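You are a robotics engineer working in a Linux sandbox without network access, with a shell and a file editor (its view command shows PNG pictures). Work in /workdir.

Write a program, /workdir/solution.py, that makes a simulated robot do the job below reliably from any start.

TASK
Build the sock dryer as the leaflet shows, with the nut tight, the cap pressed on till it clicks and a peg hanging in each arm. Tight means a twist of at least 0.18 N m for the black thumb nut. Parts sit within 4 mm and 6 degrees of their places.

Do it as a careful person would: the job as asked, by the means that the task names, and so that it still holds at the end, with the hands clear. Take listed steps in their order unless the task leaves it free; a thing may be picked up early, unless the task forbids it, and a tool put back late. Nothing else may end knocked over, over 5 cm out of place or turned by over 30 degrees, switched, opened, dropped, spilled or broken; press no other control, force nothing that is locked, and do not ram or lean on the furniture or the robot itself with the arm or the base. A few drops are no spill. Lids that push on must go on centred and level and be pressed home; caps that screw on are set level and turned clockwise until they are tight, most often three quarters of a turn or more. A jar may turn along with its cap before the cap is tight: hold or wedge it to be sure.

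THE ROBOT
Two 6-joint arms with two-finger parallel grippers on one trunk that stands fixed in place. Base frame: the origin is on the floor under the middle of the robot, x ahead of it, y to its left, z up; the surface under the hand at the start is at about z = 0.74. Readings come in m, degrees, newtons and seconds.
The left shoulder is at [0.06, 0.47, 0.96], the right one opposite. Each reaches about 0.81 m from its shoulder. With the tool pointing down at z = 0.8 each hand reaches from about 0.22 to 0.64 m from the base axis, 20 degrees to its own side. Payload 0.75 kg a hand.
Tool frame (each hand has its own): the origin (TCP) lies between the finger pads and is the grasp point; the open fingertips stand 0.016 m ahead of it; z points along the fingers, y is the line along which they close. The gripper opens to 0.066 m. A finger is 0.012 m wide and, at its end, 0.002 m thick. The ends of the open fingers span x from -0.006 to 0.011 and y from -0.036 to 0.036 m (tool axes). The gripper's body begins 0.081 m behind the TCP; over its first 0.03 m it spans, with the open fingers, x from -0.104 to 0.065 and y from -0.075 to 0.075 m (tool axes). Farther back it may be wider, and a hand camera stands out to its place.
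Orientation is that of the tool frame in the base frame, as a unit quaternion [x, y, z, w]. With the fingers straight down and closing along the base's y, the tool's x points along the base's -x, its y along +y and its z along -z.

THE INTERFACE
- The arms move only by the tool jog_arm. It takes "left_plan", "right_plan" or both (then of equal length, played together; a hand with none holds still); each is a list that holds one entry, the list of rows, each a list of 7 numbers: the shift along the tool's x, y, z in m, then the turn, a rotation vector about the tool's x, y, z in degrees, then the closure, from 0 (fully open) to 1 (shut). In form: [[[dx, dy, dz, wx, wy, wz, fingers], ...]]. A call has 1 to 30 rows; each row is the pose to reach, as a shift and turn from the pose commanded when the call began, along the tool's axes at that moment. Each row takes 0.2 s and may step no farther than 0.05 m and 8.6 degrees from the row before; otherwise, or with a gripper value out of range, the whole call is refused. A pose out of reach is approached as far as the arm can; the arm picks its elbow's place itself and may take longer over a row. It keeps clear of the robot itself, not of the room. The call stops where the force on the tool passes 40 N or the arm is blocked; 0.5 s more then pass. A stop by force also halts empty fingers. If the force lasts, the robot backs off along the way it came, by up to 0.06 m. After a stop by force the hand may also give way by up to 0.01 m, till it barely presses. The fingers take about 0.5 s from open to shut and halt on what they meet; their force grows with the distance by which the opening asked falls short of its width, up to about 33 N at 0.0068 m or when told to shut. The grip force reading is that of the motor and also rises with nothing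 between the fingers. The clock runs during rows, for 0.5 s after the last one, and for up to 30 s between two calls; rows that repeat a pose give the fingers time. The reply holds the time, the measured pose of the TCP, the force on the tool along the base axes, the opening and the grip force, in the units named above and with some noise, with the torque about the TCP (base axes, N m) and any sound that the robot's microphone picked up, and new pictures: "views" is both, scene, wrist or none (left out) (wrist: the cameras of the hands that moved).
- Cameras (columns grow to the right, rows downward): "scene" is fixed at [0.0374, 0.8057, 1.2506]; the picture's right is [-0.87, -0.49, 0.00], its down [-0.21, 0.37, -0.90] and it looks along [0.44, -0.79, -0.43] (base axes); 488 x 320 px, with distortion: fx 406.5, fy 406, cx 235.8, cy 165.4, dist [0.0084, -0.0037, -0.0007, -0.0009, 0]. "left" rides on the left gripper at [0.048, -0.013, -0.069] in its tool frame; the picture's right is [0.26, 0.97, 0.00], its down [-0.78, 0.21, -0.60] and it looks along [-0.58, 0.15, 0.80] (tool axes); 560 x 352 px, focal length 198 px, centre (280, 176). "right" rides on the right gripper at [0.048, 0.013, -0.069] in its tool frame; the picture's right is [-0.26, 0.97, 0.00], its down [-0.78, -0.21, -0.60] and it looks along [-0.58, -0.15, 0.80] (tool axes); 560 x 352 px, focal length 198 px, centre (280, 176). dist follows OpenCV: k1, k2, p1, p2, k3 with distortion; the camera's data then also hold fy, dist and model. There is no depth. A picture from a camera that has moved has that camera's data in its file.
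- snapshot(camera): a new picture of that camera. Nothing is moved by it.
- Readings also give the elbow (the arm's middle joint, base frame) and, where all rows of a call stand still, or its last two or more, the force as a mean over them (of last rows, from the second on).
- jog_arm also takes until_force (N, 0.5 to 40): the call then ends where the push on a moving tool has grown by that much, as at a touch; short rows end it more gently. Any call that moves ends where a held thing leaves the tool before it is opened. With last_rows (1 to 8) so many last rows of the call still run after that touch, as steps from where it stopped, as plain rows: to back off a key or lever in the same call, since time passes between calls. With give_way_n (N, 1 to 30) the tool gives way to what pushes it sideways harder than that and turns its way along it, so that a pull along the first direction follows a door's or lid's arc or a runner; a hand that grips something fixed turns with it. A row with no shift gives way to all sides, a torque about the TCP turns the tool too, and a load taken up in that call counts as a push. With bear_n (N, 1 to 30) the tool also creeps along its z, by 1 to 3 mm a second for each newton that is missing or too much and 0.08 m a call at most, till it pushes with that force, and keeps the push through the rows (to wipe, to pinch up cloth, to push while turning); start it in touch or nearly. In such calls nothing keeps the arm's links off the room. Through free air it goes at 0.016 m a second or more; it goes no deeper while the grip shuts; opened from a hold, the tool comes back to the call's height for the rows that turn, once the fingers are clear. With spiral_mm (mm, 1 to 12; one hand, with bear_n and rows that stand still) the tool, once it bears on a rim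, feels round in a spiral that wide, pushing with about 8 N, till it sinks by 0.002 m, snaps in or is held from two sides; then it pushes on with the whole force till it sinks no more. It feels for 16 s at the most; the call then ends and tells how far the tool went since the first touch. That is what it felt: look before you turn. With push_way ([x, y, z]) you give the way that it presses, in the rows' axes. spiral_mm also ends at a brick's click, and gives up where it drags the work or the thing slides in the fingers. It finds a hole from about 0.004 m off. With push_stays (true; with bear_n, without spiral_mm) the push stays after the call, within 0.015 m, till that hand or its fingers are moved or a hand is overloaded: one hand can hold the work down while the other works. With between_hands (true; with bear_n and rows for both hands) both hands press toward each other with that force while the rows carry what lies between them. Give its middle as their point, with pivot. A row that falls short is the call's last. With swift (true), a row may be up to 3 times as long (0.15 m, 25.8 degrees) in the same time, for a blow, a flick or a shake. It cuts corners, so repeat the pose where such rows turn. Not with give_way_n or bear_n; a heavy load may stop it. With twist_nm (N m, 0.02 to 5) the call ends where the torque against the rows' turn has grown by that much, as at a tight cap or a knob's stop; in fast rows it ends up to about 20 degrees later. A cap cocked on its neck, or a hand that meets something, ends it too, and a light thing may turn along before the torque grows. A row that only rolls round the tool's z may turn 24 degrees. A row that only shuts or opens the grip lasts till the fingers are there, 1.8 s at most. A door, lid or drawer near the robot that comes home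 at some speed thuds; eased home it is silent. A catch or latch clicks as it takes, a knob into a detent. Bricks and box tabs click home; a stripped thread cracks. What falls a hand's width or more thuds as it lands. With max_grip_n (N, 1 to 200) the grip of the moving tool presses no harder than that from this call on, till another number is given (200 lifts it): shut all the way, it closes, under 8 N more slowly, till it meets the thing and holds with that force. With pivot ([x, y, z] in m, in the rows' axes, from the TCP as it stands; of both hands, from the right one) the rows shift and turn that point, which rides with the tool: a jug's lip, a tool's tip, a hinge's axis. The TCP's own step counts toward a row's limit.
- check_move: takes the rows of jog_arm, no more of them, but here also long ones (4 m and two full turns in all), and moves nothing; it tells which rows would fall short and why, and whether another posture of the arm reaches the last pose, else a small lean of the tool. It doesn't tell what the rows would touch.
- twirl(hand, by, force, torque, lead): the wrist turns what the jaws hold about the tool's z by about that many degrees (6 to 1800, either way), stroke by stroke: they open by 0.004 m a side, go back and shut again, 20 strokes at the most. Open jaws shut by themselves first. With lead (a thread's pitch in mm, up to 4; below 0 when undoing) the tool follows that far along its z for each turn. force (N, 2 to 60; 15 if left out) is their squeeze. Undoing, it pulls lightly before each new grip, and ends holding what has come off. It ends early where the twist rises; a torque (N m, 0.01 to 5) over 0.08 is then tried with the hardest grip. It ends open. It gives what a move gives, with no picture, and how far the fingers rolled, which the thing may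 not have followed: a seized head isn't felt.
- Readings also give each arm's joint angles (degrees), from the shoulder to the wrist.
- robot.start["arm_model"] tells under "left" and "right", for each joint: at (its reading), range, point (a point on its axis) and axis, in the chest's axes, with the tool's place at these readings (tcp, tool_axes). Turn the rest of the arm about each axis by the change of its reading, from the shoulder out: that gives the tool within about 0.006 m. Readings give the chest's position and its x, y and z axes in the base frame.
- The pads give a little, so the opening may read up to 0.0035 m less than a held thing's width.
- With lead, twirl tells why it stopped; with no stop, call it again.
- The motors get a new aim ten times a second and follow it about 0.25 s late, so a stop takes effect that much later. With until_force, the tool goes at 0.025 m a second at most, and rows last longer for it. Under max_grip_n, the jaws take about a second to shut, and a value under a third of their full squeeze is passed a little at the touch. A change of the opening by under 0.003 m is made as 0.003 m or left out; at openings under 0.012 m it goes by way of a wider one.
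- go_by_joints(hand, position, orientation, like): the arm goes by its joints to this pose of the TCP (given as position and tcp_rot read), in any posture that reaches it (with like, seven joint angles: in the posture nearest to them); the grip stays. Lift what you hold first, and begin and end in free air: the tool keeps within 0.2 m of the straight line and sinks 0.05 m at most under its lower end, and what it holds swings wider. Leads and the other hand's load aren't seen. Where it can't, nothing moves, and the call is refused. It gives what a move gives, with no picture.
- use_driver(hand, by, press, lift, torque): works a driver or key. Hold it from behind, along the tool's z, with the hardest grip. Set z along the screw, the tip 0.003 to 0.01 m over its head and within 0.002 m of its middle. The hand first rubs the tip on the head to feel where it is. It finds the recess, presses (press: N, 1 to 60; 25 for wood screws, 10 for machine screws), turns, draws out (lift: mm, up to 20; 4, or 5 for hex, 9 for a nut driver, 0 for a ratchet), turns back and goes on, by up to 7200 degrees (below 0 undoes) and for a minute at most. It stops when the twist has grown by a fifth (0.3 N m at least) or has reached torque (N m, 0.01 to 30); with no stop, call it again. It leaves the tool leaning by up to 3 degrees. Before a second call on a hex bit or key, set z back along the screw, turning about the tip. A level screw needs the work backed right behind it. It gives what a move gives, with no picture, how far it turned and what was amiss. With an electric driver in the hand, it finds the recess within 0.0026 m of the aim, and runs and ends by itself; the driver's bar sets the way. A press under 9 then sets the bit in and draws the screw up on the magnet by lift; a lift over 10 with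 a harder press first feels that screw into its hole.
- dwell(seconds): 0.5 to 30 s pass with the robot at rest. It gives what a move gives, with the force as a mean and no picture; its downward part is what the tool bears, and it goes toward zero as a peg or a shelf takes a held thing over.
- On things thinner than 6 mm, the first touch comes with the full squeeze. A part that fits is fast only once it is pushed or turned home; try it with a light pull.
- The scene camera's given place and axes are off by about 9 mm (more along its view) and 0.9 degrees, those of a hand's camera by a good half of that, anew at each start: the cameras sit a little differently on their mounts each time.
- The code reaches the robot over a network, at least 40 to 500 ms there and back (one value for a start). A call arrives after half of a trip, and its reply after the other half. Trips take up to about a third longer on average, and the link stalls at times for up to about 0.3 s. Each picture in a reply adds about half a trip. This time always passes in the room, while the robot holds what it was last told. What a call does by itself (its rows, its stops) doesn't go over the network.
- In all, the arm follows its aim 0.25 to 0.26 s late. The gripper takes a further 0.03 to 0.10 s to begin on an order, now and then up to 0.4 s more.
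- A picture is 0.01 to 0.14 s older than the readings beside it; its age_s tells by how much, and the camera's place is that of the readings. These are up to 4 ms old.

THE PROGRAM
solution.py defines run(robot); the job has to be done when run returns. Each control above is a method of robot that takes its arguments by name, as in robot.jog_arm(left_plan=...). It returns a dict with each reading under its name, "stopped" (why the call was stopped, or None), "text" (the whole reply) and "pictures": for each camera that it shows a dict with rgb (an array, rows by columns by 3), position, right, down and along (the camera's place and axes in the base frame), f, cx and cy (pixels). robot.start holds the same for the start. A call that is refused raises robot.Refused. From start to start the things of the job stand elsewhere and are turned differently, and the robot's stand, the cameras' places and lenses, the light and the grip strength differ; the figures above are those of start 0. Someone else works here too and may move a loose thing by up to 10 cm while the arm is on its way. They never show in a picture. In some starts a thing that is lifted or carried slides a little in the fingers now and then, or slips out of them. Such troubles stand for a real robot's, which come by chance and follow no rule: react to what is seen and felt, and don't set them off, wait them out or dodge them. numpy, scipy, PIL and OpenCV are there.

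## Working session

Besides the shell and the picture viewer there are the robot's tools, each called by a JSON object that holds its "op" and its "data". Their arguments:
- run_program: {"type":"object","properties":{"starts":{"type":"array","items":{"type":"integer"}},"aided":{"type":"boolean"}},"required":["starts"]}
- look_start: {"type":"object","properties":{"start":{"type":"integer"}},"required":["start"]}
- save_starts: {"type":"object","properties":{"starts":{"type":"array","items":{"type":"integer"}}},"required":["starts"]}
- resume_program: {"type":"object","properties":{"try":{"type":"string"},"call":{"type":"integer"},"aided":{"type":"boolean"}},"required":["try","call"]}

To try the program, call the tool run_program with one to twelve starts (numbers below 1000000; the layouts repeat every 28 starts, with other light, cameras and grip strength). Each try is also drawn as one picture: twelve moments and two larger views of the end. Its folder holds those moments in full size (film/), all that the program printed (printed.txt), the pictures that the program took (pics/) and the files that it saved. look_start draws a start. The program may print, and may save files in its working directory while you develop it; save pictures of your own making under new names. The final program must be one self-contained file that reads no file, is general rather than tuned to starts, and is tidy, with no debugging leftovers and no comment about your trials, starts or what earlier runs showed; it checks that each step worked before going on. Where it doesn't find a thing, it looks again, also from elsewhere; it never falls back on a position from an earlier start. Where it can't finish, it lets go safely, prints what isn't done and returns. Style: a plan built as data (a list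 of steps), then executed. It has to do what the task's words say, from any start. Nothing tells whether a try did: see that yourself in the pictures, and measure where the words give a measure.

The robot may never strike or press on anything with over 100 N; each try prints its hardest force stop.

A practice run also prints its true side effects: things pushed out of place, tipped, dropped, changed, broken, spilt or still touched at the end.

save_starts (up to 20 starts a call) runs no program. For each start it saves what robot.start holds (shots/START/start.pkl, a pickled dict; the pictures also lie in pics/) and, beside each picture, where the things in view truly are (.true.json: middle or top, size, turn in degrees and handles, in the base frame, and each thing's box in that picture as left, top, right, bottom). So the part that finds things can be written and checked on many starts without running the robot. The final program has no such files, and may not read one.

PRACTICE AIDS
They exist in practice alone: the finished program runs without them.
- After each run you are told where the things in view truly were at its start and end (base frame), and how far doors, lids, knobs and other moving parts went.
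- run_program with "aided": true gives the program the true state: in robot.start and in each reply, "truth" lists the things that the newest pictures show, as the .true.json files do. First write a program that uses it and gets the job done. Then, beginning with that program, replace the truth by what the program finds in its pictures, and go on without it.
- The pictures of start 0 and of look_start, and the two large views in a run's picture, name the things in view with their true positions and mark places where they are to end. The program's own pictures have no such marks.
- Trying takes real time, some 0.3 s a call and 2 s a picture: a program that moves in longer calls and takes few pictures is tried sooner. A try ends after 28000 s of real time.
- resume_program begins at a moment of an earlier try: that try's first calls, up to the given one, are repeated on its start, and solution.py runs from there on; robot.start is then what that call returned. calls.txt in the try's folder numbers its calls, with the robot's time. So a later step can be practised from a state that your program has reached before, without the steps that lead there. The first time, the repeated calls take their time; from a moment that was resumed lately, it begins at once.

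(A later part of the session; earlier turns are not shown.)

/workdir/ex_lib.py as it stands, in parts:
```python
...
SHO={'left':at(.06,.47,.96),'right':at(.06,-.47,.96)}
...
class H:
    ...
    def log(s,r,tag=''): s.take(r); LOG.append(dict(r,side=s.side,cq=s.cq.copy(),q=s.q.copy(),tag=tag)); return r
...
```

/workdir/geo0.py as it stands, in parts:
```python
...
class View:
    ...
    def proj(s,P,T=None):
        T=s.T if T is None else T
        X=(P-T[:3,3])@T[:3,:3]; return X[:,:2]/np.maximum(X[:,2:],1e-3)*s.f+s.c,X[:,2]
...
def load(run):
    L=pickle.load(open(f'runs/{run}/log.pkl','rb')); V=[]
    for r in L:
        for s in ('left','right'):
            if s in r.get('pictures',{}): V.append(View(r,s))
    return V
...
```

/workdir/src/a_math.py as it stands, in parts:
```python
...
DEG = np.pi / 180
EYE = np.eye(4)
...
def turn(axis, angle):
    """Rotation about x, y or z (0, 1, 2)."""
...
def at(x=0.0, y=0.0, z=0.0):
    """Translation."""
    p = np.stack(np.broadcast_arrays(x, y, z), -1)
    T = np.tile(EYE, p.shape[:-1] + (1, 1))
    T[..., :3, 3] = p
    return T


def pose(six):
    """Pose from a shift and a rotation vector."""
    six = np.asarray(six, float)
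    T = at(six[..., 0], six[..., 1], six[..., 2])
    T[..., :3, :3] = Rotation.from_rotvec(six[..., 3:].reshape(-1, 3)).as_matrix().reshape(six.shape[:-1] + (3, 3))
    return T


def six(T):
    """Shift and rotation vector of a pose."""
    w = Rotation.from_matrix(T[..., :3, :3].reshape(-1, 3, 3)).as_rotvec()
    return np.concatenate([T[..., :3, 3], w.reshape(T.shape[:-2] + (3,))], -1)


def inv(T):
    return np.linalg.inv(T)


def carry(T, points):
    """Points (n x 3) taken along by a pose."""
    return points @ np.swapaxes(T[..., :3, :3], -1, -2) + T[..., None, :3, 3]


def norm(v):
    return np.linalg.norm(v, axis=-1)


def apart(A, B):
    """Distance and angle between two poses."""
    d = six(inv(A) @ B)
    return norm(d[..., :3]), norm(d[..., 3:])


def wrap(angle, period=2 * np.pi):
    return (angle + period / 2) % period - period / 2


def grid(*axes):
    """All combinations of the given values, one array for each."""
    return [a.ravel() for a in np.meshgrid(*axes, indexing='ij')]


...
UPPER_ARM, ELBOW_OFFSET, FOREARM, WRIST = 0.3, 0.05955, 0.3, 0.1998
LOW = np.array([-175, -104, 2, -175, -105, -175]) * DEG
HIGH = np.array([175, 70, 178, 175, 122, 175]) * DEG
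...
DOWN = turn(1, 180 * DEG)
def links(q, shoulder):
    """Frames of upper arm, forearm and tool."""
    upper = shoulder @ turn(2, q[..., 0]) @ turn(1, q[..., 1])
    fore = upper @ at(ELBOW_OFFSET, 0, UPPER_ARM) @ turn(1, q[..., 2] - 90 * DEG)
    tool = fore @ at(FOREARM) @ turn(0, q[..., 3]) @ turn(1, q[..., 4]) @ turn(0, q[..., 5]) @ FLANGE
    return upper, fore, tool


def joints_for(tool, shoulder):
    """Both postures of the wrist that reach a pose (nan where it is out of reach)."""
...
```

```bash
cd /workdir; cat > t8.py <<'E'
exec(open('src/a_math.py').read()); exec(open('ex_lib.py').read())
np.set_printoptions(precision=2)
def err(r):
    A=links(r['cq'],SHO[r['side']])[2]; B=links(r['q'],SHO[r['side']])[2]
    return np.r_[(B[:3,3]-A[:3,3])*1000,Rotation.from_matrix(B[:3,:3]@A[:3,:3].T).as_rotvec(degrees=True)]
for s in (1,2,3,4):
  L=pickle.load(open(f'runs/010_start{s}/log.pkl','rb'))
  for side in ('right','left'):
    E=np.array([err(r) for r in L if r['tag']=='ramp' and r['side']==side]); print(s,side,'ramp sd',E[45:].std(0),'dither sd',np.array([err(r) for r in L if r['tag']=='dither' and r['side']==side]).std(0))
L=pickle.load(open(f'runs/010_start1/log.pkl','rb'))
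for r in [r for r in L if r['tag']=='ramp' and r['side']=='left'][42:]: print(err(r),(r['q']-r['cq'])/DEG,r['left_contact_force'])
E
python3 t8.py
```

```text
1 right ramp sd [0.61 0.38 0.98 0.1  0.17 0.12] dither sd [0.84 0.71 0.7  0.17 0.11 0.1 ]
1 left ramp sd [0.69 0.63 1.02 0.17 0.2  0.13] dither sd [1.07 1.21 1.82 0.17 0.13 0.1 ]
2 right ramp sd [0.43 0.42 0.68 0.12 0.17 0.16] dither sd [0.52 0.24 0.67 0.03 0.11 0.12]
2 left ramp sd [0.53 0.6  0.84 0.12 0.18 0.14] dither sd [0.61 0.4  0.81 0.11 0.08 0.16]
3 right ramp sd [0.45 0.34 0.72 0.1  0.15 0.09] dither sd [0.83 0.92 0.55 0.14 0.13 0.15]
3 left ramp sd [0.5  0.56 1.1  0.21 0.17 0.14] dither sd [0.67 0.62 0.95 0.1  0.06 0.11]
4 right ramp sd [0.43 0.35 0.56 0.12 0.16 0.13] dither sd [0.99 1.11 0.9  0.09 0.13 0.12]
4 left ramp sd [0.51 0.41 0.9  0.11 0.16 0.13] dither sd [1.12 0.89 1.84 0.18 0.18 0.1 ]
[ -0.95   2.81 -24.85   1.88   2.37   0.14] [ 0.16  1.94  0.66  0.05  0.42 -0.03] [1.4, -1.4, -0.8]
[ -1.31   3.2  -25.34   2.02   2.46   0.17] [ 0.15  1.91  0.74  0.16  0.52 -0.13] [0.8, -0.6, -0.5]
[ -1.28   2.64 -24.79   2.17   2.29   0.08] [ 0.04  1.92  0.61  0.45  0.59 -0.23] [-0.1, -0.6, -1.3]
[ -1.33   2.58 -25.57   2.15   2.48   0.07] [ 0.08  2.    0.59  0.26  0.68 -0.13] [1.7, 0.5, -1.6]
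[ -1.01   2.46 -23.99   2.13   2.11   0.  ] [ 0.04  1.84  0.63  0.46  0.5  -0.13] [0.8, -0.9, -1.1]
[ -1.47   2.25 -25.21   2.03   2.38   0.  ] [ 0.06  1.9   0.72  0.16  0.51 -0.03] [2.1, -1.1, -1.2]
[ -1.24   2.09 -24.76   2.07   2.09  -0.06] [ 0.01  1.82  0.81  0.37  0.29 -0.03] [0.2, 0.3, -1.8]
[ -1.86   2.03 -25.35   1.98   2.35  -0.07] [0.04 1.81 0.89 0.06 0.38 0.07] [1.5, -0.6, -0.3]
[ -1.27   2.1  -25.74   2.11   2.27  -0.15] [0.06 1.9  0.81 0.16 0.4  0.17] [0.6, -0.3, -0.2]
[ -0.8    0.94 -23.86   1.81   2.32  -0.22] [ 0.1   1.96  0.41 -0.24  0.61  0.37] [1.2, -0.7, -1.4]
[ -0.31   1.   -22.98   1.75   1.98  -0.28] [ 0.1   1.84  0.54 -0.14  0.31  0.47] [2.7, -0.9, -0.5]
[  0.44   1.37 -22.53   1.54   1.95   0.09] [ 0.15  1.78  0.61 -0.04  0.1   0.07] [1.4, -1.3, -0.4]
[ -0.4    1.13 -24.14   1.98   2.01   0.04] [-0.03  1.87  0.63  0.46  0.29 -0.23] [0.0, -0.7, -0.9]
[ -1.15   0.99 -24.67   1.86   2.29  -0.03] [ 0.    1.84  0.72  0.06  0.39 -0.03] [0.6, -0.9, -2.1]
[ -0.34   1.21 -24.29   1.88   2.04  -0.06] [0.04 1.82 0.74 0.16 0.21 0.07] [0.6, -0.6, -1.5]
[ -1.13   0.94 -25.65   1.85   2.34  -0.22] [ 0.07  1.88  0.83 -0.24  0.31  0.37] [1.5, -0.9, -1.5]
[ -0.46   0.91 -24.56   1.92   2.16  -0.3 ] [ 0.09  1.89  0.63 -0.14  0.42  0.47] [1.5, -1.2, -1.1]
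[  0.21   2.01 -24.64   2.05   2.11   0.14] [ 0.08  1.83  0.7   0.45  0.38 -0.23] [1.3, -1.8, -0.3]
[ -0.1    2.04 -26.25   2.2    2.32   0.07] [ 0.09  1.94  0.74  0.37  0.5  -0.13] [1.0, 0.6, -0.9]
[  0.58   0.52 -23.01   1.67   1.65   0.07] [-0.01  1.71  0.81  0.36 -0.21 -0.13] [2.6, -1.2, -0.2]
```

```bash
cd /workdir; cat > t9.py <<'E'
from model0 import *
g,B,V=pickle.load(open('ba0.pkl','rb'))
T=[('peg',(.561,-.255,.79),.04),('peg',(.561,-.49,.79),.04),('cap',(.496,-.215,.758),.018),('nut',(.414,-.315,.757),.024),('stud',(.485,-.08,.95),.03),('hub',(.339,-.248,.761),.04),('arm',(.651,.099,.748),.06)]
rows=[]
for n,p,r in T:
    c=[]
    for v in V:
        uv,z=v.proj(np.array([p])); u=uv[0]; h=r*v.f/z[0]
        if z[0]>.03 and h/2<u[0]<560-h/2 and h/2<u[1]<352-h/2 and (v.rgb[int(u[1]),int(u[0])].max()>60 or n in('nut',)): c.append((z[0],u,h,v))
    c.sort(key=lambda a:a[0]); ims=[]
    for z,u,h,v in c[:6]:
        s=110/h; M=np.array([[-s,0,110+s*u[0]],[0,-s,110+s*u[1]]]); ims.append(cv2.warpAffine((255*(v.rgb[...,::-1]/255.)**.75).astype(np.uint8),M,(220,220),flags=cv2.INTER_CUBIC))
    while len(ims)<6: ims.append(np.zeros((220,220,3),np.uint8))
    rows.append(np.hstack(ims))
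cv2.imwrite('v/a.png',np.vstack(rows))
import pickle
for s in range(28):
    r=pickle.load(open(f'shots/{s}/start.pkl','rb')); 
    if s%4==0: print(s,r['left_position'],r['right_position'],r['left_tcp_rot'])
import json,glob
S=set()
for f in glob.glob('shots/*/pics/*.true.json'):
    for t in json.load(open(f))['things']: S.add((t['name'],tuple(t['size'])))
print(S)
E
python3 t9.py
```

```text
0 [0.3643, 0.3003, 1.0673] [0.3387, -0.0961, 0.9713] [0.002, 1.0, 0.004, -0.005]
4 [0.3443, 0.2367, 1.0758] [0.2837, -0.0482, 1.0383] [0.001, 1.0, 0.004, -0.005]
8 [0.3722, 0.189, 1.0011] [0.3563, -0.6758, 0.9614] [0.001, 1.0, 0.005, -0.006]
12 [0.3255, 0.263, 1.0796] [0.3963, -0.6052, 1.0376] [0.001, 1.0, 0.004, -0.004]
16 [0.3688, 0.3764, 1.0922] [0.2884, -0.0137, 1.0436] [0.001, 1.0, 0.003, -0.007]
20 [0.3865, 0.2342, 1.0358] [0.273, -0.094, 1.0792] [0.002, 1.0, 0.004, -0.006]
24 [0.3616, 0.3787, 1.0117] [0.3508, -0.0232, 0.97] [0.0, 1.0, 0.002, -0.007]
{('hanging peg', (0.023, 0.023, 0.06)), ('mast sleeve', (0.026, 0.026, 0.042)), ('peg dish', (0.09, 0.09, 0.042)), ('dryer arm', (0.11, 0.026, 0.032)), ('dryer hub', (0.058, 0.058, 0.024)), ('clamp disc', (0.054, 0.054, 0.009)), ('black thumb nut', (0.032, 0.032, 0.016))}
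```

View /workdir/v/a.png

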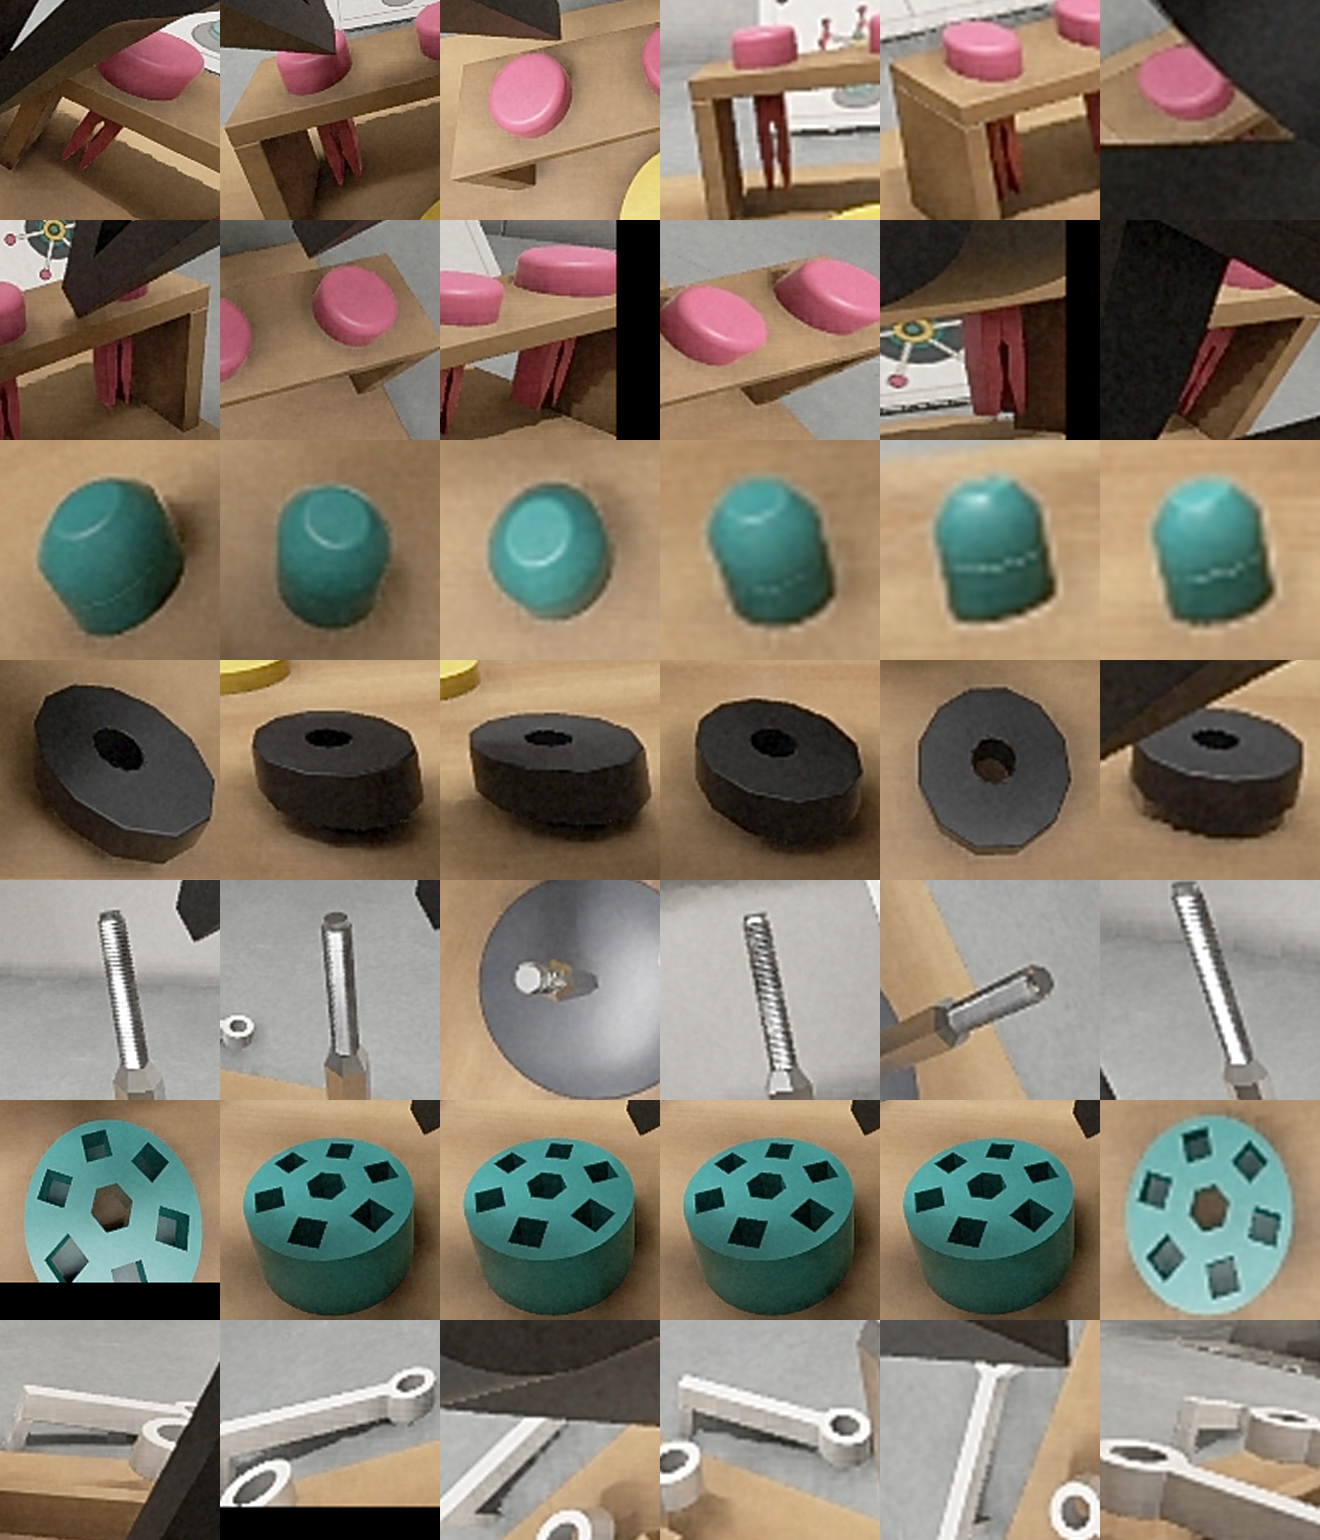

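```bash
cd /workdir; cat > src/b_shapes.py <<'E'


# ---------------------------------------------------------------- shapes

def ring(radius, z, corners=32, x=0.0, y=0.0, start=0.0):
    a = start + np.arange(corners) * 2 * np.pi / corners
    return np.c_[x + radius * np.cos(a), y + radius * np.sin(a), np.full(corners, z)]


def oblong(x0, x1, y0, y1, z):
    return np.array([[x0, y0, z], [x1, y0, z], [x1, y1, z], [x0, y1, z]], float)


def unit(v):
    return v / norm(v)[..., None]


def along(a, b, step):
    """Evenly spread points between a and b."""
    count = int(norm(b - a) / step + 0.37) + 1
    return a + (b - a) * ((np.arange(count) + 0.5) / count)[:, None]


def depth_in(solids, points):
    """How far each point lies inside each convex solid (below 0: outside)."""
    planes = solids.reshape(-1, 4).astype(np.float32)
    heights = planes[:, :3] @ points.T.astype(np.float32) + planes[:, 3:]
    return -heights.reshape(solids.shape[:2] + (-1,)).max(1).T


class Shape:
    """Edge samples (point, direction, two face normals, smooth?), skin samples (point, normal) and convex solids."""

    def __init__(self, step, colour=None):
        self.step, self.colour = step, colour
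        self.edges, self.skin, self.solids, self.balls, self.corners = [], [], [], [], []

    def line(self, a, b, normal, other, smooth=False):
        self.edges += [[*p, *unit(b - a), *normal, *other, smooth] for p in along(a, b, self.step)]

    def hole(self, outline, up=1):
        for a, b in zip(outline, np.roll(outline, -1, 0)):
            self.line(a, b, (0, 0, up), (0, 0, up))
        return self

    def loft(self, low, high, rims=(True, True), sides=True, solid=True):
        """A convex body between two level outlines."""
        count, middle = len(low), (low + high) / 2
        out = unit(np.cross(np.roll(middle, -1, 0) - middle, high - low))
        for i in range(count):
            j = (i + 1) % count
            for outline, up, drawn in zip((low, high), (-1, 1), rims):
                if drawn:
                    self.line(outline[i], outline[j], (0, 0, up), out[i])
            if sides:
                self.line(low[i], high[i], out[i - 1], out[i], count >= 12)
            for a, b in zip(along(low[i], high[i], 0.005), along(low[j], low[j] + high[i] - low[i], 0.005)):
                if count < 16 or i % 2:
                    self.skin += [[*p, *out[i]] for p in along(a, b, 0.005)]
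        if solid:
            few = slice(None, None, max(1, count // 8))
            normals = np.r_[out[few], [[0, 0, -1], [0, 0, 1]]]
            planes = np.c_[normals, -(normals * np.r_[low[few], low[:1], high[:1]]).sum(1)]
            planes[:-2, 3] += 0.05 * norm(low[0] - low.mean(0)) * (count >= 16)
            self.solids.append(planes[np.arange(14) % len(planes)])
            self.corners += [*low[few], *high[few]]
            self.balls.append([*middle.mean(0), norm(np.r_[low, high] - middle.mean(0)).max()])
            for outline, up in ((low, -1), (high, 1)):
                x, y = grid(*[along(outline[:, k].min()[None], outline[:, k].max()[None], 0.005)[:, 0] for k in (0, 1)])
                face = np.c_[x, y, np.full(len(x), outline[0, 2])]
                self.skin += [[*p, 0, 0, up] for p in face[depth_in(self.solids[-1][None], face)[:, 0] > -1e-4]]
        return self

    def box(self, x0, x1, y0, y1, z0, z1, **options):
        return self.loft(oblong(x0, x1, y0, y1, z0), oblong(x0, x1, y0, y1, z1), **options)

    def post(self, radius, z0, z1, corners=32, x=0.0, **options):
        return self.loft(ring(radius, z0, corners, x), ring(radius, z1, corners, x), **options)

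    def done(self, bores=()):
        """Drops the samples that lie inside the body or over a bore (x, radius)."""
        for name in ('edges', 'skin', 'solids', 'balls', 'corners'):
            setattr(self, name, np.array(getattr(self, name), float))
        points, split = self.edges[:, :3], 4e-4 * (self.edges[:, 6:9] - self.edges[:, 9:12])
        buried = np.maximum(depth_in(self.solids, points + split), depth_in(self.solids, points - split)).max(1)
        self.edges = self.edges[(buried < 1e-4) | (self.edges[:, 12] > 0)]
        keep = depth_in(self.solids, self.skin[:, :3] + 5e-4 * self.skin[:, 3:]).max(1) < 0
        for x, radius in bores:
            keep &= np.hypot(self.skin[:, 0] - x, self.skin[:, 1]) > radius
        self.skin = self.skin[keep]
        return self


class Thing:
    """A shape at a pose."""

    def __init__(self, kind, T, shape=None):
        self.kind, self.T, self.shape = kind, T, shape or SHAPES[kind]

    def edges(self):
        E, R = self.shape.edges, self.T[:3, :3]
        return np.c_[carry(self.T, E[:, :3]), (E[:, 3:12].reshape(-1, 3) @ R.T).reshape(-1, 9), E[:, 12]]

    def skin(self):
        return np.c_[carry(self.T, self.shape.skin[:, :3]), self.shape.skin[:, 3:] @ self.T[:3, :3].T]

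    def points(self):
        return carry(self.T, np.r_[self.shape.skin[:, :3], self.shape.corners])

    def solids(self):
        return self.shape.solids @ inv(self.T)

    def balls(self):
        return np.c_[carry(self.T, self.shape.balls[:, :3]), self.shape.balls[:, 3]]
E
cat > src/c_models.py <<'E'


TABLE, BOARD = 0.740, 0.749
G = dict(bx0=-.195, bx1=.135, by0=-.44, by1=.44, r1=.012, r2=.061, rw=.008, ry0=.156, ry1=.425, rz=.7705,
         kx=.076, kw=.034, ky0=-.4355, ky1=-.1505, kz=.807, kt=.0075, kl=.0076,
         br=.071, bz=.7605, hex=.0068, hz=.926, tz=.931, sz=.970, sr=.003,
         hr=.029, hh=.012, hb=.0072, so=.020, sa=.0047, sb=.0047, sl=.013, slb=.0072,
         dr=.045, dri=.042, dh=-.001, df=-.018, dboss=.013, dbore=.0073,
         aw=.0043, ah=.002, ar=.013, ab=.0074, at=-.0464, ax=.042, ax0=-.055, az=-.016, arz=.002,
         cr=.027, ch=.0045, cb=.0045, nr=.016, nz=-.003, nc=.009, nb=.004,
         pr=.0115, pz=.018, pt=.029, pa=.0055, pb=.004, kr=.009, kz1=.004, kz2=.010, kr2=.005)


def make_shapes(g):
    g = type('g', (), g)
    board = Shape(0.008, 'wood').box(g.bx0, g.bx1, g.by0, g.by1, TABLE, BOARD, rims=(False, True), sides=False)
    board.skin = []
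    for x in (g.r1, g.r2):
        board.box(x - g.rw / 2, x + g.rw / 2, g.ry0, g.ry1, BOARD, g.rz, rims=(False, True))
    x0, x1 = g.kx - g.kw / 2, g.kx + g.kw / 2
    board.box(x0, x1, g.ky0, g.ky1, g.kz - g.kt, g.kz)
    for y in (g.ky0, g.ky1 - g.kl):
        board.box(x0, x1, y, y + g.kl, BOARD, g.kz - g.kt, rims=(False, False))

    mast = Shape(0.004).post(g.br, BOARD, g.bz, 64, rims=(False, True))
    mast.post(g.hex, g.bz, g.hz, 6, rims=(False, False))
    mast.loft(ring(g.hex, g.hz, 6), ring(0.0035, g.tz, 6), rims=(False, False), sides=False)
    mast.post(g.sr, g.tz, g.sz, 16, rims=(False, True))

    dish = Shape(0.003, 'teal').post(g.dr, -0.021, g.dh, 64, solid=False).hole(ring(g.dri, g.dh, 64))
    dish.post(g.dr, -0.021, g.df, 64, rims=(False, False), sides=False)
    for a in np.arange(12) * 30 * DEG:
        wall = [carry(turn(2, a), oblong(0.0415, 0.0435, -0.0115, 0.0115, z)) for z in (-0.021, g.dh)]
        dish.loft(*wall, rims=(False, False), sides=False)
    dish.post(g.dboss, g.df, 0.021, rims=(False, True)).hole(ring(g.dbore, 0.021, 24))

    sleeve = Shape(0.003, 'white').post(g.sl, -0.021, 0.021).hole(ring(g.slb, 0.021, 24)).hole(ring(g.slb, -0.021, 24), -1)

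    hub = Shape(0.003, 'teal').post(g.hr, -g.hh, g.hh, 48)
    hub.hole(ring(g.hb, g.hh, 6, start=30 * DEG)).hole(ring(g.hb, -g.hh, 6, start=30 * DEG), -1)
    for a in np.arange(6) * 60 * DEG:
        hub.hole(carry(turn(2, a), oblong(g.so - g.sa, g.so + g.sa, -g.sb, g.sb, g.hh)))

    arm = Shape(0.003, 'white').box(g.ax0, 0.031, -g.aw, g.aw, g.ah, 0.016).box(g.ax0, g.at, -g.aw, g.aw, g.az, g.ah)
    arm.post(g.ar, g.arz, 0.016, x=g.ax).hole(ring(g.ab, 0.016, 24, g.ax)).hole(ring(g.ab, g.arz, 24, g.ax), -1)

    disc = Shape(0.003, 'yellow').post(g.cr, -g.ch, g.ch, 48).hole(ring(g.cb, g.ch, 16)).hole(ring(g.cb, -g.ch, 16), -1)

    nut = Shape(0.003, 'black').post(g.nr, g.nz, 0.008).post(g.nc, -0.008, g.nz, rims=(True, False))
    nut.hole(ring(g.nb, 0.008, 16))

    cap = Shape(0.003, 'teal').post(g.kr, -0.010, g.kz1, rims=(True, False))
    cap.loft(ring(g.kr, g.kz1), ring(g.kr2, g.kz2), rims=(False, True))

    peg = Shape(0.003, 'pink').post(g.pr, g.pz, g.pt).box(-g.pa, g.pa, -g.pb, g.pb, -0.030, g.pz, rims=(True, False))

    return dict(board=board.done(), mast=mast.done(), dish=dish.done([(0, 0.008)]), sleeve=sleeve.done([(0, 0.008)]),
                hub=hub.done([(0, 0.008)]), arm=arm.done([(0.042, 0.008)]), disc=disc.done([(0, 0.005)]),
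                nut=nut.done([(0, 0.005)]), cap=cap.done(), peg=peg.done())


def make_hand():
    """One finger (its inner face at y = 0) and the gripper's body, in the tool frame."""
    tip, waist = oblong(-0.001, 0.011, 0, 0.002, 0.016), oblong(-0.013, 0.025, 0.004, 0.021, -0.04)
    bulge, root = oblong(-0.016, 0.034, 0.004, 0.026, -0.05), oblong(-0.018, 0.034, 0.005, 0.027, -0.063)
    finger = Shape(0.02).loft(waist, tip).loft(bulge, waist).loft(root, bulge).box(-0.018, 0.025, 0.005, 0.027, -0.081, -0.063)
    body = Shape(0.02).box(-0.026, 0.03, -0.075, 0.075, -0.124, -0.081).box(-0.032, 0.032, -0.032, 0.032, -0.225, -0.124)
    body.box(-0.104, -0.026, -0.024, 0.024, -0.14, -0.094).box(0.03, 0.065, -0.025, 0.025, -0.09, -0.064)
    return finger.done(), body.done()


SHAPES = make_shapes(G)
FINGER, PALM = make_hand()
E
cat > src/d_arm.py <<'E'


# ---------------------------------------------------------------- arms

OPEN = 0.066
MIRROR = np.diag([1.0, -1, 1, 1])


class Setback(Exception):
    """A step didn't go as planned."""


class Arm:
    """One arm: its readings, its true kinematics as far as learnt, and moves that allow for sag and friction."""

    def __init__(self, robot, side):
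        self.robot, self.side = robot, side
        way = 1 if side == 'left' else -1
        self.way, self.signs = way, np.array([-way, 1, 1, -way, 1, -way])
        self.shoulder = at(0.06, 0.47 * way, 0.96)
        self.mount = at(0.0477, -0.0126 * way, -0.0685) @ turn(2, 165.17 * DEG * way) @ turn(1, 36.62 * DEG) @ turn(2, -90 * DEG)
        self.errors = np.zeros(len(ERROR_SIZES))
        self.sightings = []
        self.held = self.in_hand = None
        self.closure, self.slack = 0.0, np.zeros(6)
        self.read(robot.start)
        self.command = None

    def joints(self, reply):
        """The joint angles of a reply, sharpened by its reading of the tool's place."""
        q = np.delete(reply[self.side + '_joint angles'], 2) * DEG * self.signs
        near = links(q + np.r_[np.zeros((1, 6)), np.eye(6) * 1e-5], self.shoulder)[2][:, :3, 3]
        J = (near[1:] - near[0]).T / 1e-5
        return q + J.T @ np.linalg.solve(J @ J.T + np.eye(3) * 0.03, reply[self.side + '_position'] - near[0])

    def read(self, reply):
        self.reply, self.q, self.width = reply, self.joints(reply), reply[self.side + '_width']

    def loads(self, q):
        """Gravity's torque on each joint, as a lever of the hand's weight."""
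        upper, fore, tool = links(q, self.shoulder)
        elbow, wrist, hand = fore[..., :3, 3], carry(fore, np.array([[FOREARM, 0, 0]]))[..., 0, :], tool[..., :3, 3]
        hand = (hand + wrist) / 2 - wrist
        roll = fore @ turn(0, q[..., 3])
        levers = [(upper[..., :3, 1], hand + 1.6 * (wrist - elbow) + 2.6 * (elbow - upper[..., :3, 3])),
                  (upper[..., :3, 1], hand + 1.6 * (wrist - elbow)), (fore[..., :3, 0], hand), (roll[..., :3, 1], hand)]
        torques = [axis[..., 1] * lever[..., 0] - axis[..., 0] * lever[..., 1] for axis, lever in levers]
        return np.stack([0 * torques[0], *torques, 0 * torques[0]], -1)

    def frames(self, q, errors=None):
        """Where upper arm, forearm and tool truly are at these readings."""
        e = self.errors if errors is None else errors
        return links(q + e[..., 6:12] + e[..., 12:18] * self.loads(q), self.shoulder @ pose(e[..., :6]))

    def tool(self, q=None):
        return self.frames(self.q if q is None else q)[2]

    def camera(self, q, errors=None):
        e = self.errors if errors is None else errors
        return self.frames(q, e)[2] @ self.mount @ pose(e[..., 18:])

    def postures(self, tool):
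        """The readings at which the tool truly has this pose, for both postures of the wrist."""
        q = joints_for(tool, self.shoulder @ pose(self.errors[:6]))
        return q - self.errors[6:12] - self.errors[12:18] * self.loads(q)

    def posture(self, tool, near):
        q = self.postures(tool)
        q = np.where(abs(q[0] - near).sum(-1, keepdims=True) < abs(q[1] - near).sum(-1, keepdims=True), q[0], q[1])
        return near + wrap(q - near)

    def hand(self, q=None, width=None):
        """The gripper as things."""
        T, half = self.tool(q), (self.width if width is None else width) / 2
        return [Thing('palm', T, PALM)] + [Thing('finger', T @ side @ at(0, half), FINGER) for side in (EYE, MIRROR)]

    def points(self, q=None):
        """The whole arm, with what it holds, as an obstacle."""
        upper, fore, tool = self.frames(self.q if q is None else q)
        rod = np.concatenate([ring(0.038, z, 10) for z in np.linspace(0, 0.3, 16)])
        parts = [thing.points()[::3] for thing in self.hand(q)] + [carry(upper, rod), carry(fore @ turn(1, 90 * DEG), rod)]
        if self.held:
            parts.append(Thing(self.held.kind, tool @ self.in_hand).points())
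        return np.concatenate(parts)

    def aims(self, path):
        """Commands that make the soft joints follow a path of readings."""
        loads = self.loads(path)
        friction = FRICTION + FRICTION_PER_LOAD * abs(loads)
        slack, before, aims = self.slack, self.q, []
        for q, load, band in zip(path, loads, friction):
            slack = np.clip(slack + (q - before) / (0.12 * DEG), -1, 1)
            aims.append(q - SAG * load + band * slack)
            before = q
        self.slack = slack
        return np.array(aims)

    def jump(self, aim):
        """Goes by the joints; this also tells the command anew after a stop."""
        T = links(aim, self.shoulder)[2]
        try:
            self.read(self.robot.go_by_joints(hand=self.side, position=T[:3, 3].tolist(), like=np.insert(aim * self.signs / DEG, 2, 0).tolist(),
                                              orientation=Rotation.from_matrix(T[:3, :3]).as_quat().tolist()))
        except self.robot.Refused as refusal:
            raise Setback(f'the {self.side} arm cannot go on ({refusal})')
        self.command = aim

    def send(self, aims, closures=None, **options):
        """Plays joint commands as rows. Tells whether all of them ran."""
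        closures = np.broadcast_to(self.closure if closures is None else closures, len(aims))
        for i in range(0, len(aims), 30):
            if self.command is None:
                self.jump(self.q - SAG * self.loads(self.q))
            part = aims[i:i + 30]
            rows = six(inv(links(self.command, self.shoulder)[2]) @ links(part, self.shoulder)[2]) / [1, 1, 1, DEG, DEG, DEG]
            extra = {k: v for k, v in options.items() if k != 'views' or i + 30 >= len(aims)}
            self.read(self.robot.jog_arm(**{self.side + '_plan': [np.c_[rows, closures[i:i + 30]].tolist()]}, **extra))
            self.command, self.closure = part[-1], closures[i:i + 30][-1]
            if self.reply['stopped'] or any('out of reach' in key for key in self.reply) or abs(self.q - part[-1]).max() > 12 * DEG:
                self.command = None
                return False
        return True

    def follow(self, path, step=0.035, hold=1, **options):
        """Follows straight pieces between postures, in rows no longer than the step."""
        if self.command is None:
            self.jump(self.q - SAG * self.loads(self.q))
        path = self.between([self.q, *path], step)[1:]
        aims = self.aims(path)
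        lead = self.between([self.command, aims[0]], 0.04)[1:-1]
        return self.send(np.r_[lead, aims, [aims[-1]] * hold], **options)

    def between(self, path, step):
        """The path, cut into pieces over which no part of the hand goes farther than the step."""
        out = [path[0]]
        for a, b in zip(path, path[1:]):
            tools = links(np.linspace(a, b, 9), self.shoulder)[2]
            shift, angle = apart(tools[:-1], tools[1:])
            size = max(8 * shift.max() / step, 8 * angle.max() / min(step / 0.25, 6.5 * DEG), abs(b - a).max() / (9 * DEG))
            out += list(np.linspace(a, b, int(size) + 2)[1:])
        return np.array(out)


# base pose, joint zeros, bending under load, camera mount
ERROR_SIZES = np.r_[0.012, 0.012, 0.004, np.array([0.3, 0.3, 0.3]) * DEG, np.full(6, 2.5 * DEG), np.full(6, 1.5 * DEG),
                    0.003, 0.003, 0.006, np.full(3, 0.5 * DEG)]
SAG = np.array([0, 1.2, 0.7, 0.5, 0.5, 0]) * DEG
FRICTION = np.array([0.08, 0.2, 0.15, 0.1, 0.1, 0.1]) * DEG
FRICTION_PER_LOAD = np.array([0, 0.5, 0.25, 0.5, 0.5, 0]) * DEG
E
cat > ex7.py <<'E'

import pickle
def run(robot):
    LOG=[]
    A={s:Arm(robot,s) for s in ('left','right')}
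    def keep(a,tag): LOG.append(dict(a.reply,side=a.side,q=a.q.copy(),cq=None if a.command is None else a.command.copy(),tag=tag))
    def go(a,x,y,z,az,tilt,roll,tag):
        T=at(x,y,z)@turn(2,az*DEG)@turn(1,-tilt*DEG)@DOWN@turn(2,roll*DEG)
        Q=a.postures(T); ok=[q for q in Q if (q>LOW+.05).all() and (q<HIGH-.05).all() and abs(q[4])>10*DEG]
        if not ok: print('skip',a.side,tag,np.round(Q[0]/DEG)); return
        q=min(ok,key=lambda q:abs(q[3])+.3*abs(q[5]))
        path=[q]
        P=a.between([a.q,q],.02); low=min(min(t.points()[:,2].min() for t in a.hand(p)) for p in P)
        if low<min(z,a.tool()[2,3])-0.04: 
            up=np.array([0,-15,0,0,0,0])*DEG; path=[a.q+up,q+up,q]
        if not a.follow(path,hold=2,views='wrist'):
            print('short',a.side,tag,a.reply['stopped'],[k for k in a.reply if 'reach' in k]); a.jump(q-SAG*a.loads(q)); a.send(a.command[None],views='wrist')
        keep(a,tag)
        if tag[0]=='n':
            s=np.random.default_rng(len(LOG)).choice([-1,1],6); a.follow([a.q+s*2*DEG],step=.01); keep(a,'f'); LOG[-1]['s']=s
    for a in A.values():
        T=a.tool(); a.follow([a.posture(at(0,0,max(0,1.06-T[2,3]))@T,a.q)])
    high=[(.33,.27,1.06,0,0,0),(.40,.16,1.06,-40,10,0),(.50,.25,1.06,-20,20,-165),(.42,.36,1.06,-80,25,0),(.42,.2,1.06,60,10,0)]
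    for a in A.values():
        a.follow([a.postures(at(.33,.3*a.way,1.06)@DOWN)[0]])
    for a in A.values():
        w=a.way
        for i,(x,y,z,az,t,r) in enumerate(high): go(a,x,y*w,z,az*w,t,r*w,f'h{i}')
        a.follow([a.postures(at(.30,.35*a.way,1.06)@DOWN)[0]])
    pegs=[t['centre'] for r in LOG+[robot.start] for t in r.get('truth',[]) if t['name']=='hanging peg']
    mx,my=pegs[0][0]-.076,max(p[1] for p in pegs)+.175
    near={'left':[(-.17,.22,.93,0,-10,0),(-.17,.42,.93,0,-10,0),(-.03,.42,.93,5,5,0),(-.03,.24,.93,-10,5,0),(0,.2,.94,80,10,0),(0,.45,.94,-90,15,0),(.13,.32,.93,-20,32,-160),(-.12,.14,.97,-50,30,0),(-.12,.15,.93,-50,72,-150)],
          'right':[(-.17,-.15,.93,0,-10,0),(-.17,-.33,.93,0,-10,0),(-.04,-.3,.95,0,0,0),(-.03,-.38,.95,90,15,0),(.06,-.24,1.0,20,28,160),(-.12,-.12,.97,45,30,0),(-.13,-.13,.93,45,72,150)]}
    for a in A.values():
        for i,(x,y,z,az,t,r) in enumerate(near[a.side]): go(a,x+mx,y+my,z,az,t,r,f'n{i}')
        a.follow([a.q+np.array([0,-20,0,0,0,0])*DEG,a.postures(at(.30,.35*a.way,1.06)@DOWN)[0]])
    pickle.dump((LOG,robot.start),open('log.pkl','wb'))
E
cat src/a_math.py src/b_shapes.py src/c_models.py src/d_arm.py ex7.py > solution.py
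cat > t10.py <<'E'
import time; t=time.time(); exec(open('solution.py').read()); print(time.time()-t)
np.set_printoptions(precision=4,suppress=True,linewidth=200)
for k,s in list(SHAPES.items())+[('f',FINGER),('p',PALM)]: print(k,len(s.edges),len(s.skin),len(s.solids))
class Fake:
    Refused=Exception
    def __init__(s): s.start=pickle.load(open('shots/3/start.pkl','rb'))
r=Fake()
for side in ('left','right'):
    a=Arm(r,side); c=r.start['pictures'][side]; print(a.camera(a.q)[:3],c['position'],c['right'],c['along'],a.loads(a.q))
    print(a.postures(a.tool())/DEG,a.q/DEG)
E
python3 t10.py
```

```text
0.6629171371459961
board 696 2960 6
mast 868 1937 4
dish 1440 1652 14
sleeve 656 176 1
hub 756 496 1
arm 578 403 3
disc 416 368 1
nut 432 148 2
cap 352 113 2
peg 374 193 2
f 58 694 4
p 155 3738 4
[[-0.2545  0.7833  0.5671  0.3376]
 [ 0.967   0.199   0.159   0.2745]
 [ 0.0117  0.5889 -0.8081  1.1327]] [0.3375 0.2743 1.1332] [-0.2545  0.967   0.0099] [ 0.5669  0.1574 -0.8087] [ 0.      0.6741  0.4784 -0.0002 -0.0015  0.    ]
[[ -29.3869    3.0224   85.627     0.107    92.2064  -29.3   ]
 [ -29.3869    3.0224   85.627  -179.893   -92.2064  150.7   ]] [-29.3869   3.0224  85.627    0.107   92.2064 -29.3   ]
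[[ 0.2552  0.7916  0.5553  0.3371]
 [ 0.9669 -0.2106 -0.1441 -0.6231]
 [ 0.0029  0.5736 -0.8191  1.109 ]] [ 0.3365 -0.6238  1.1084] [0.2571 0.9664 0.0011] [ 0.5547 -0.1467 -0.8191] [ 0.      0.6554  0.4762  0.0003 -0.0028  0.    ]
[[-26.9623   1.7981  91.8495  -0.1793  87.9657 -27.    ]
 [-26.9623   1.7981  91.8495 179.8207 -87.9657 153.    ]] [-26.9623   1.7981  91.8495  -0.1793  87.9657 -27.    ]
```

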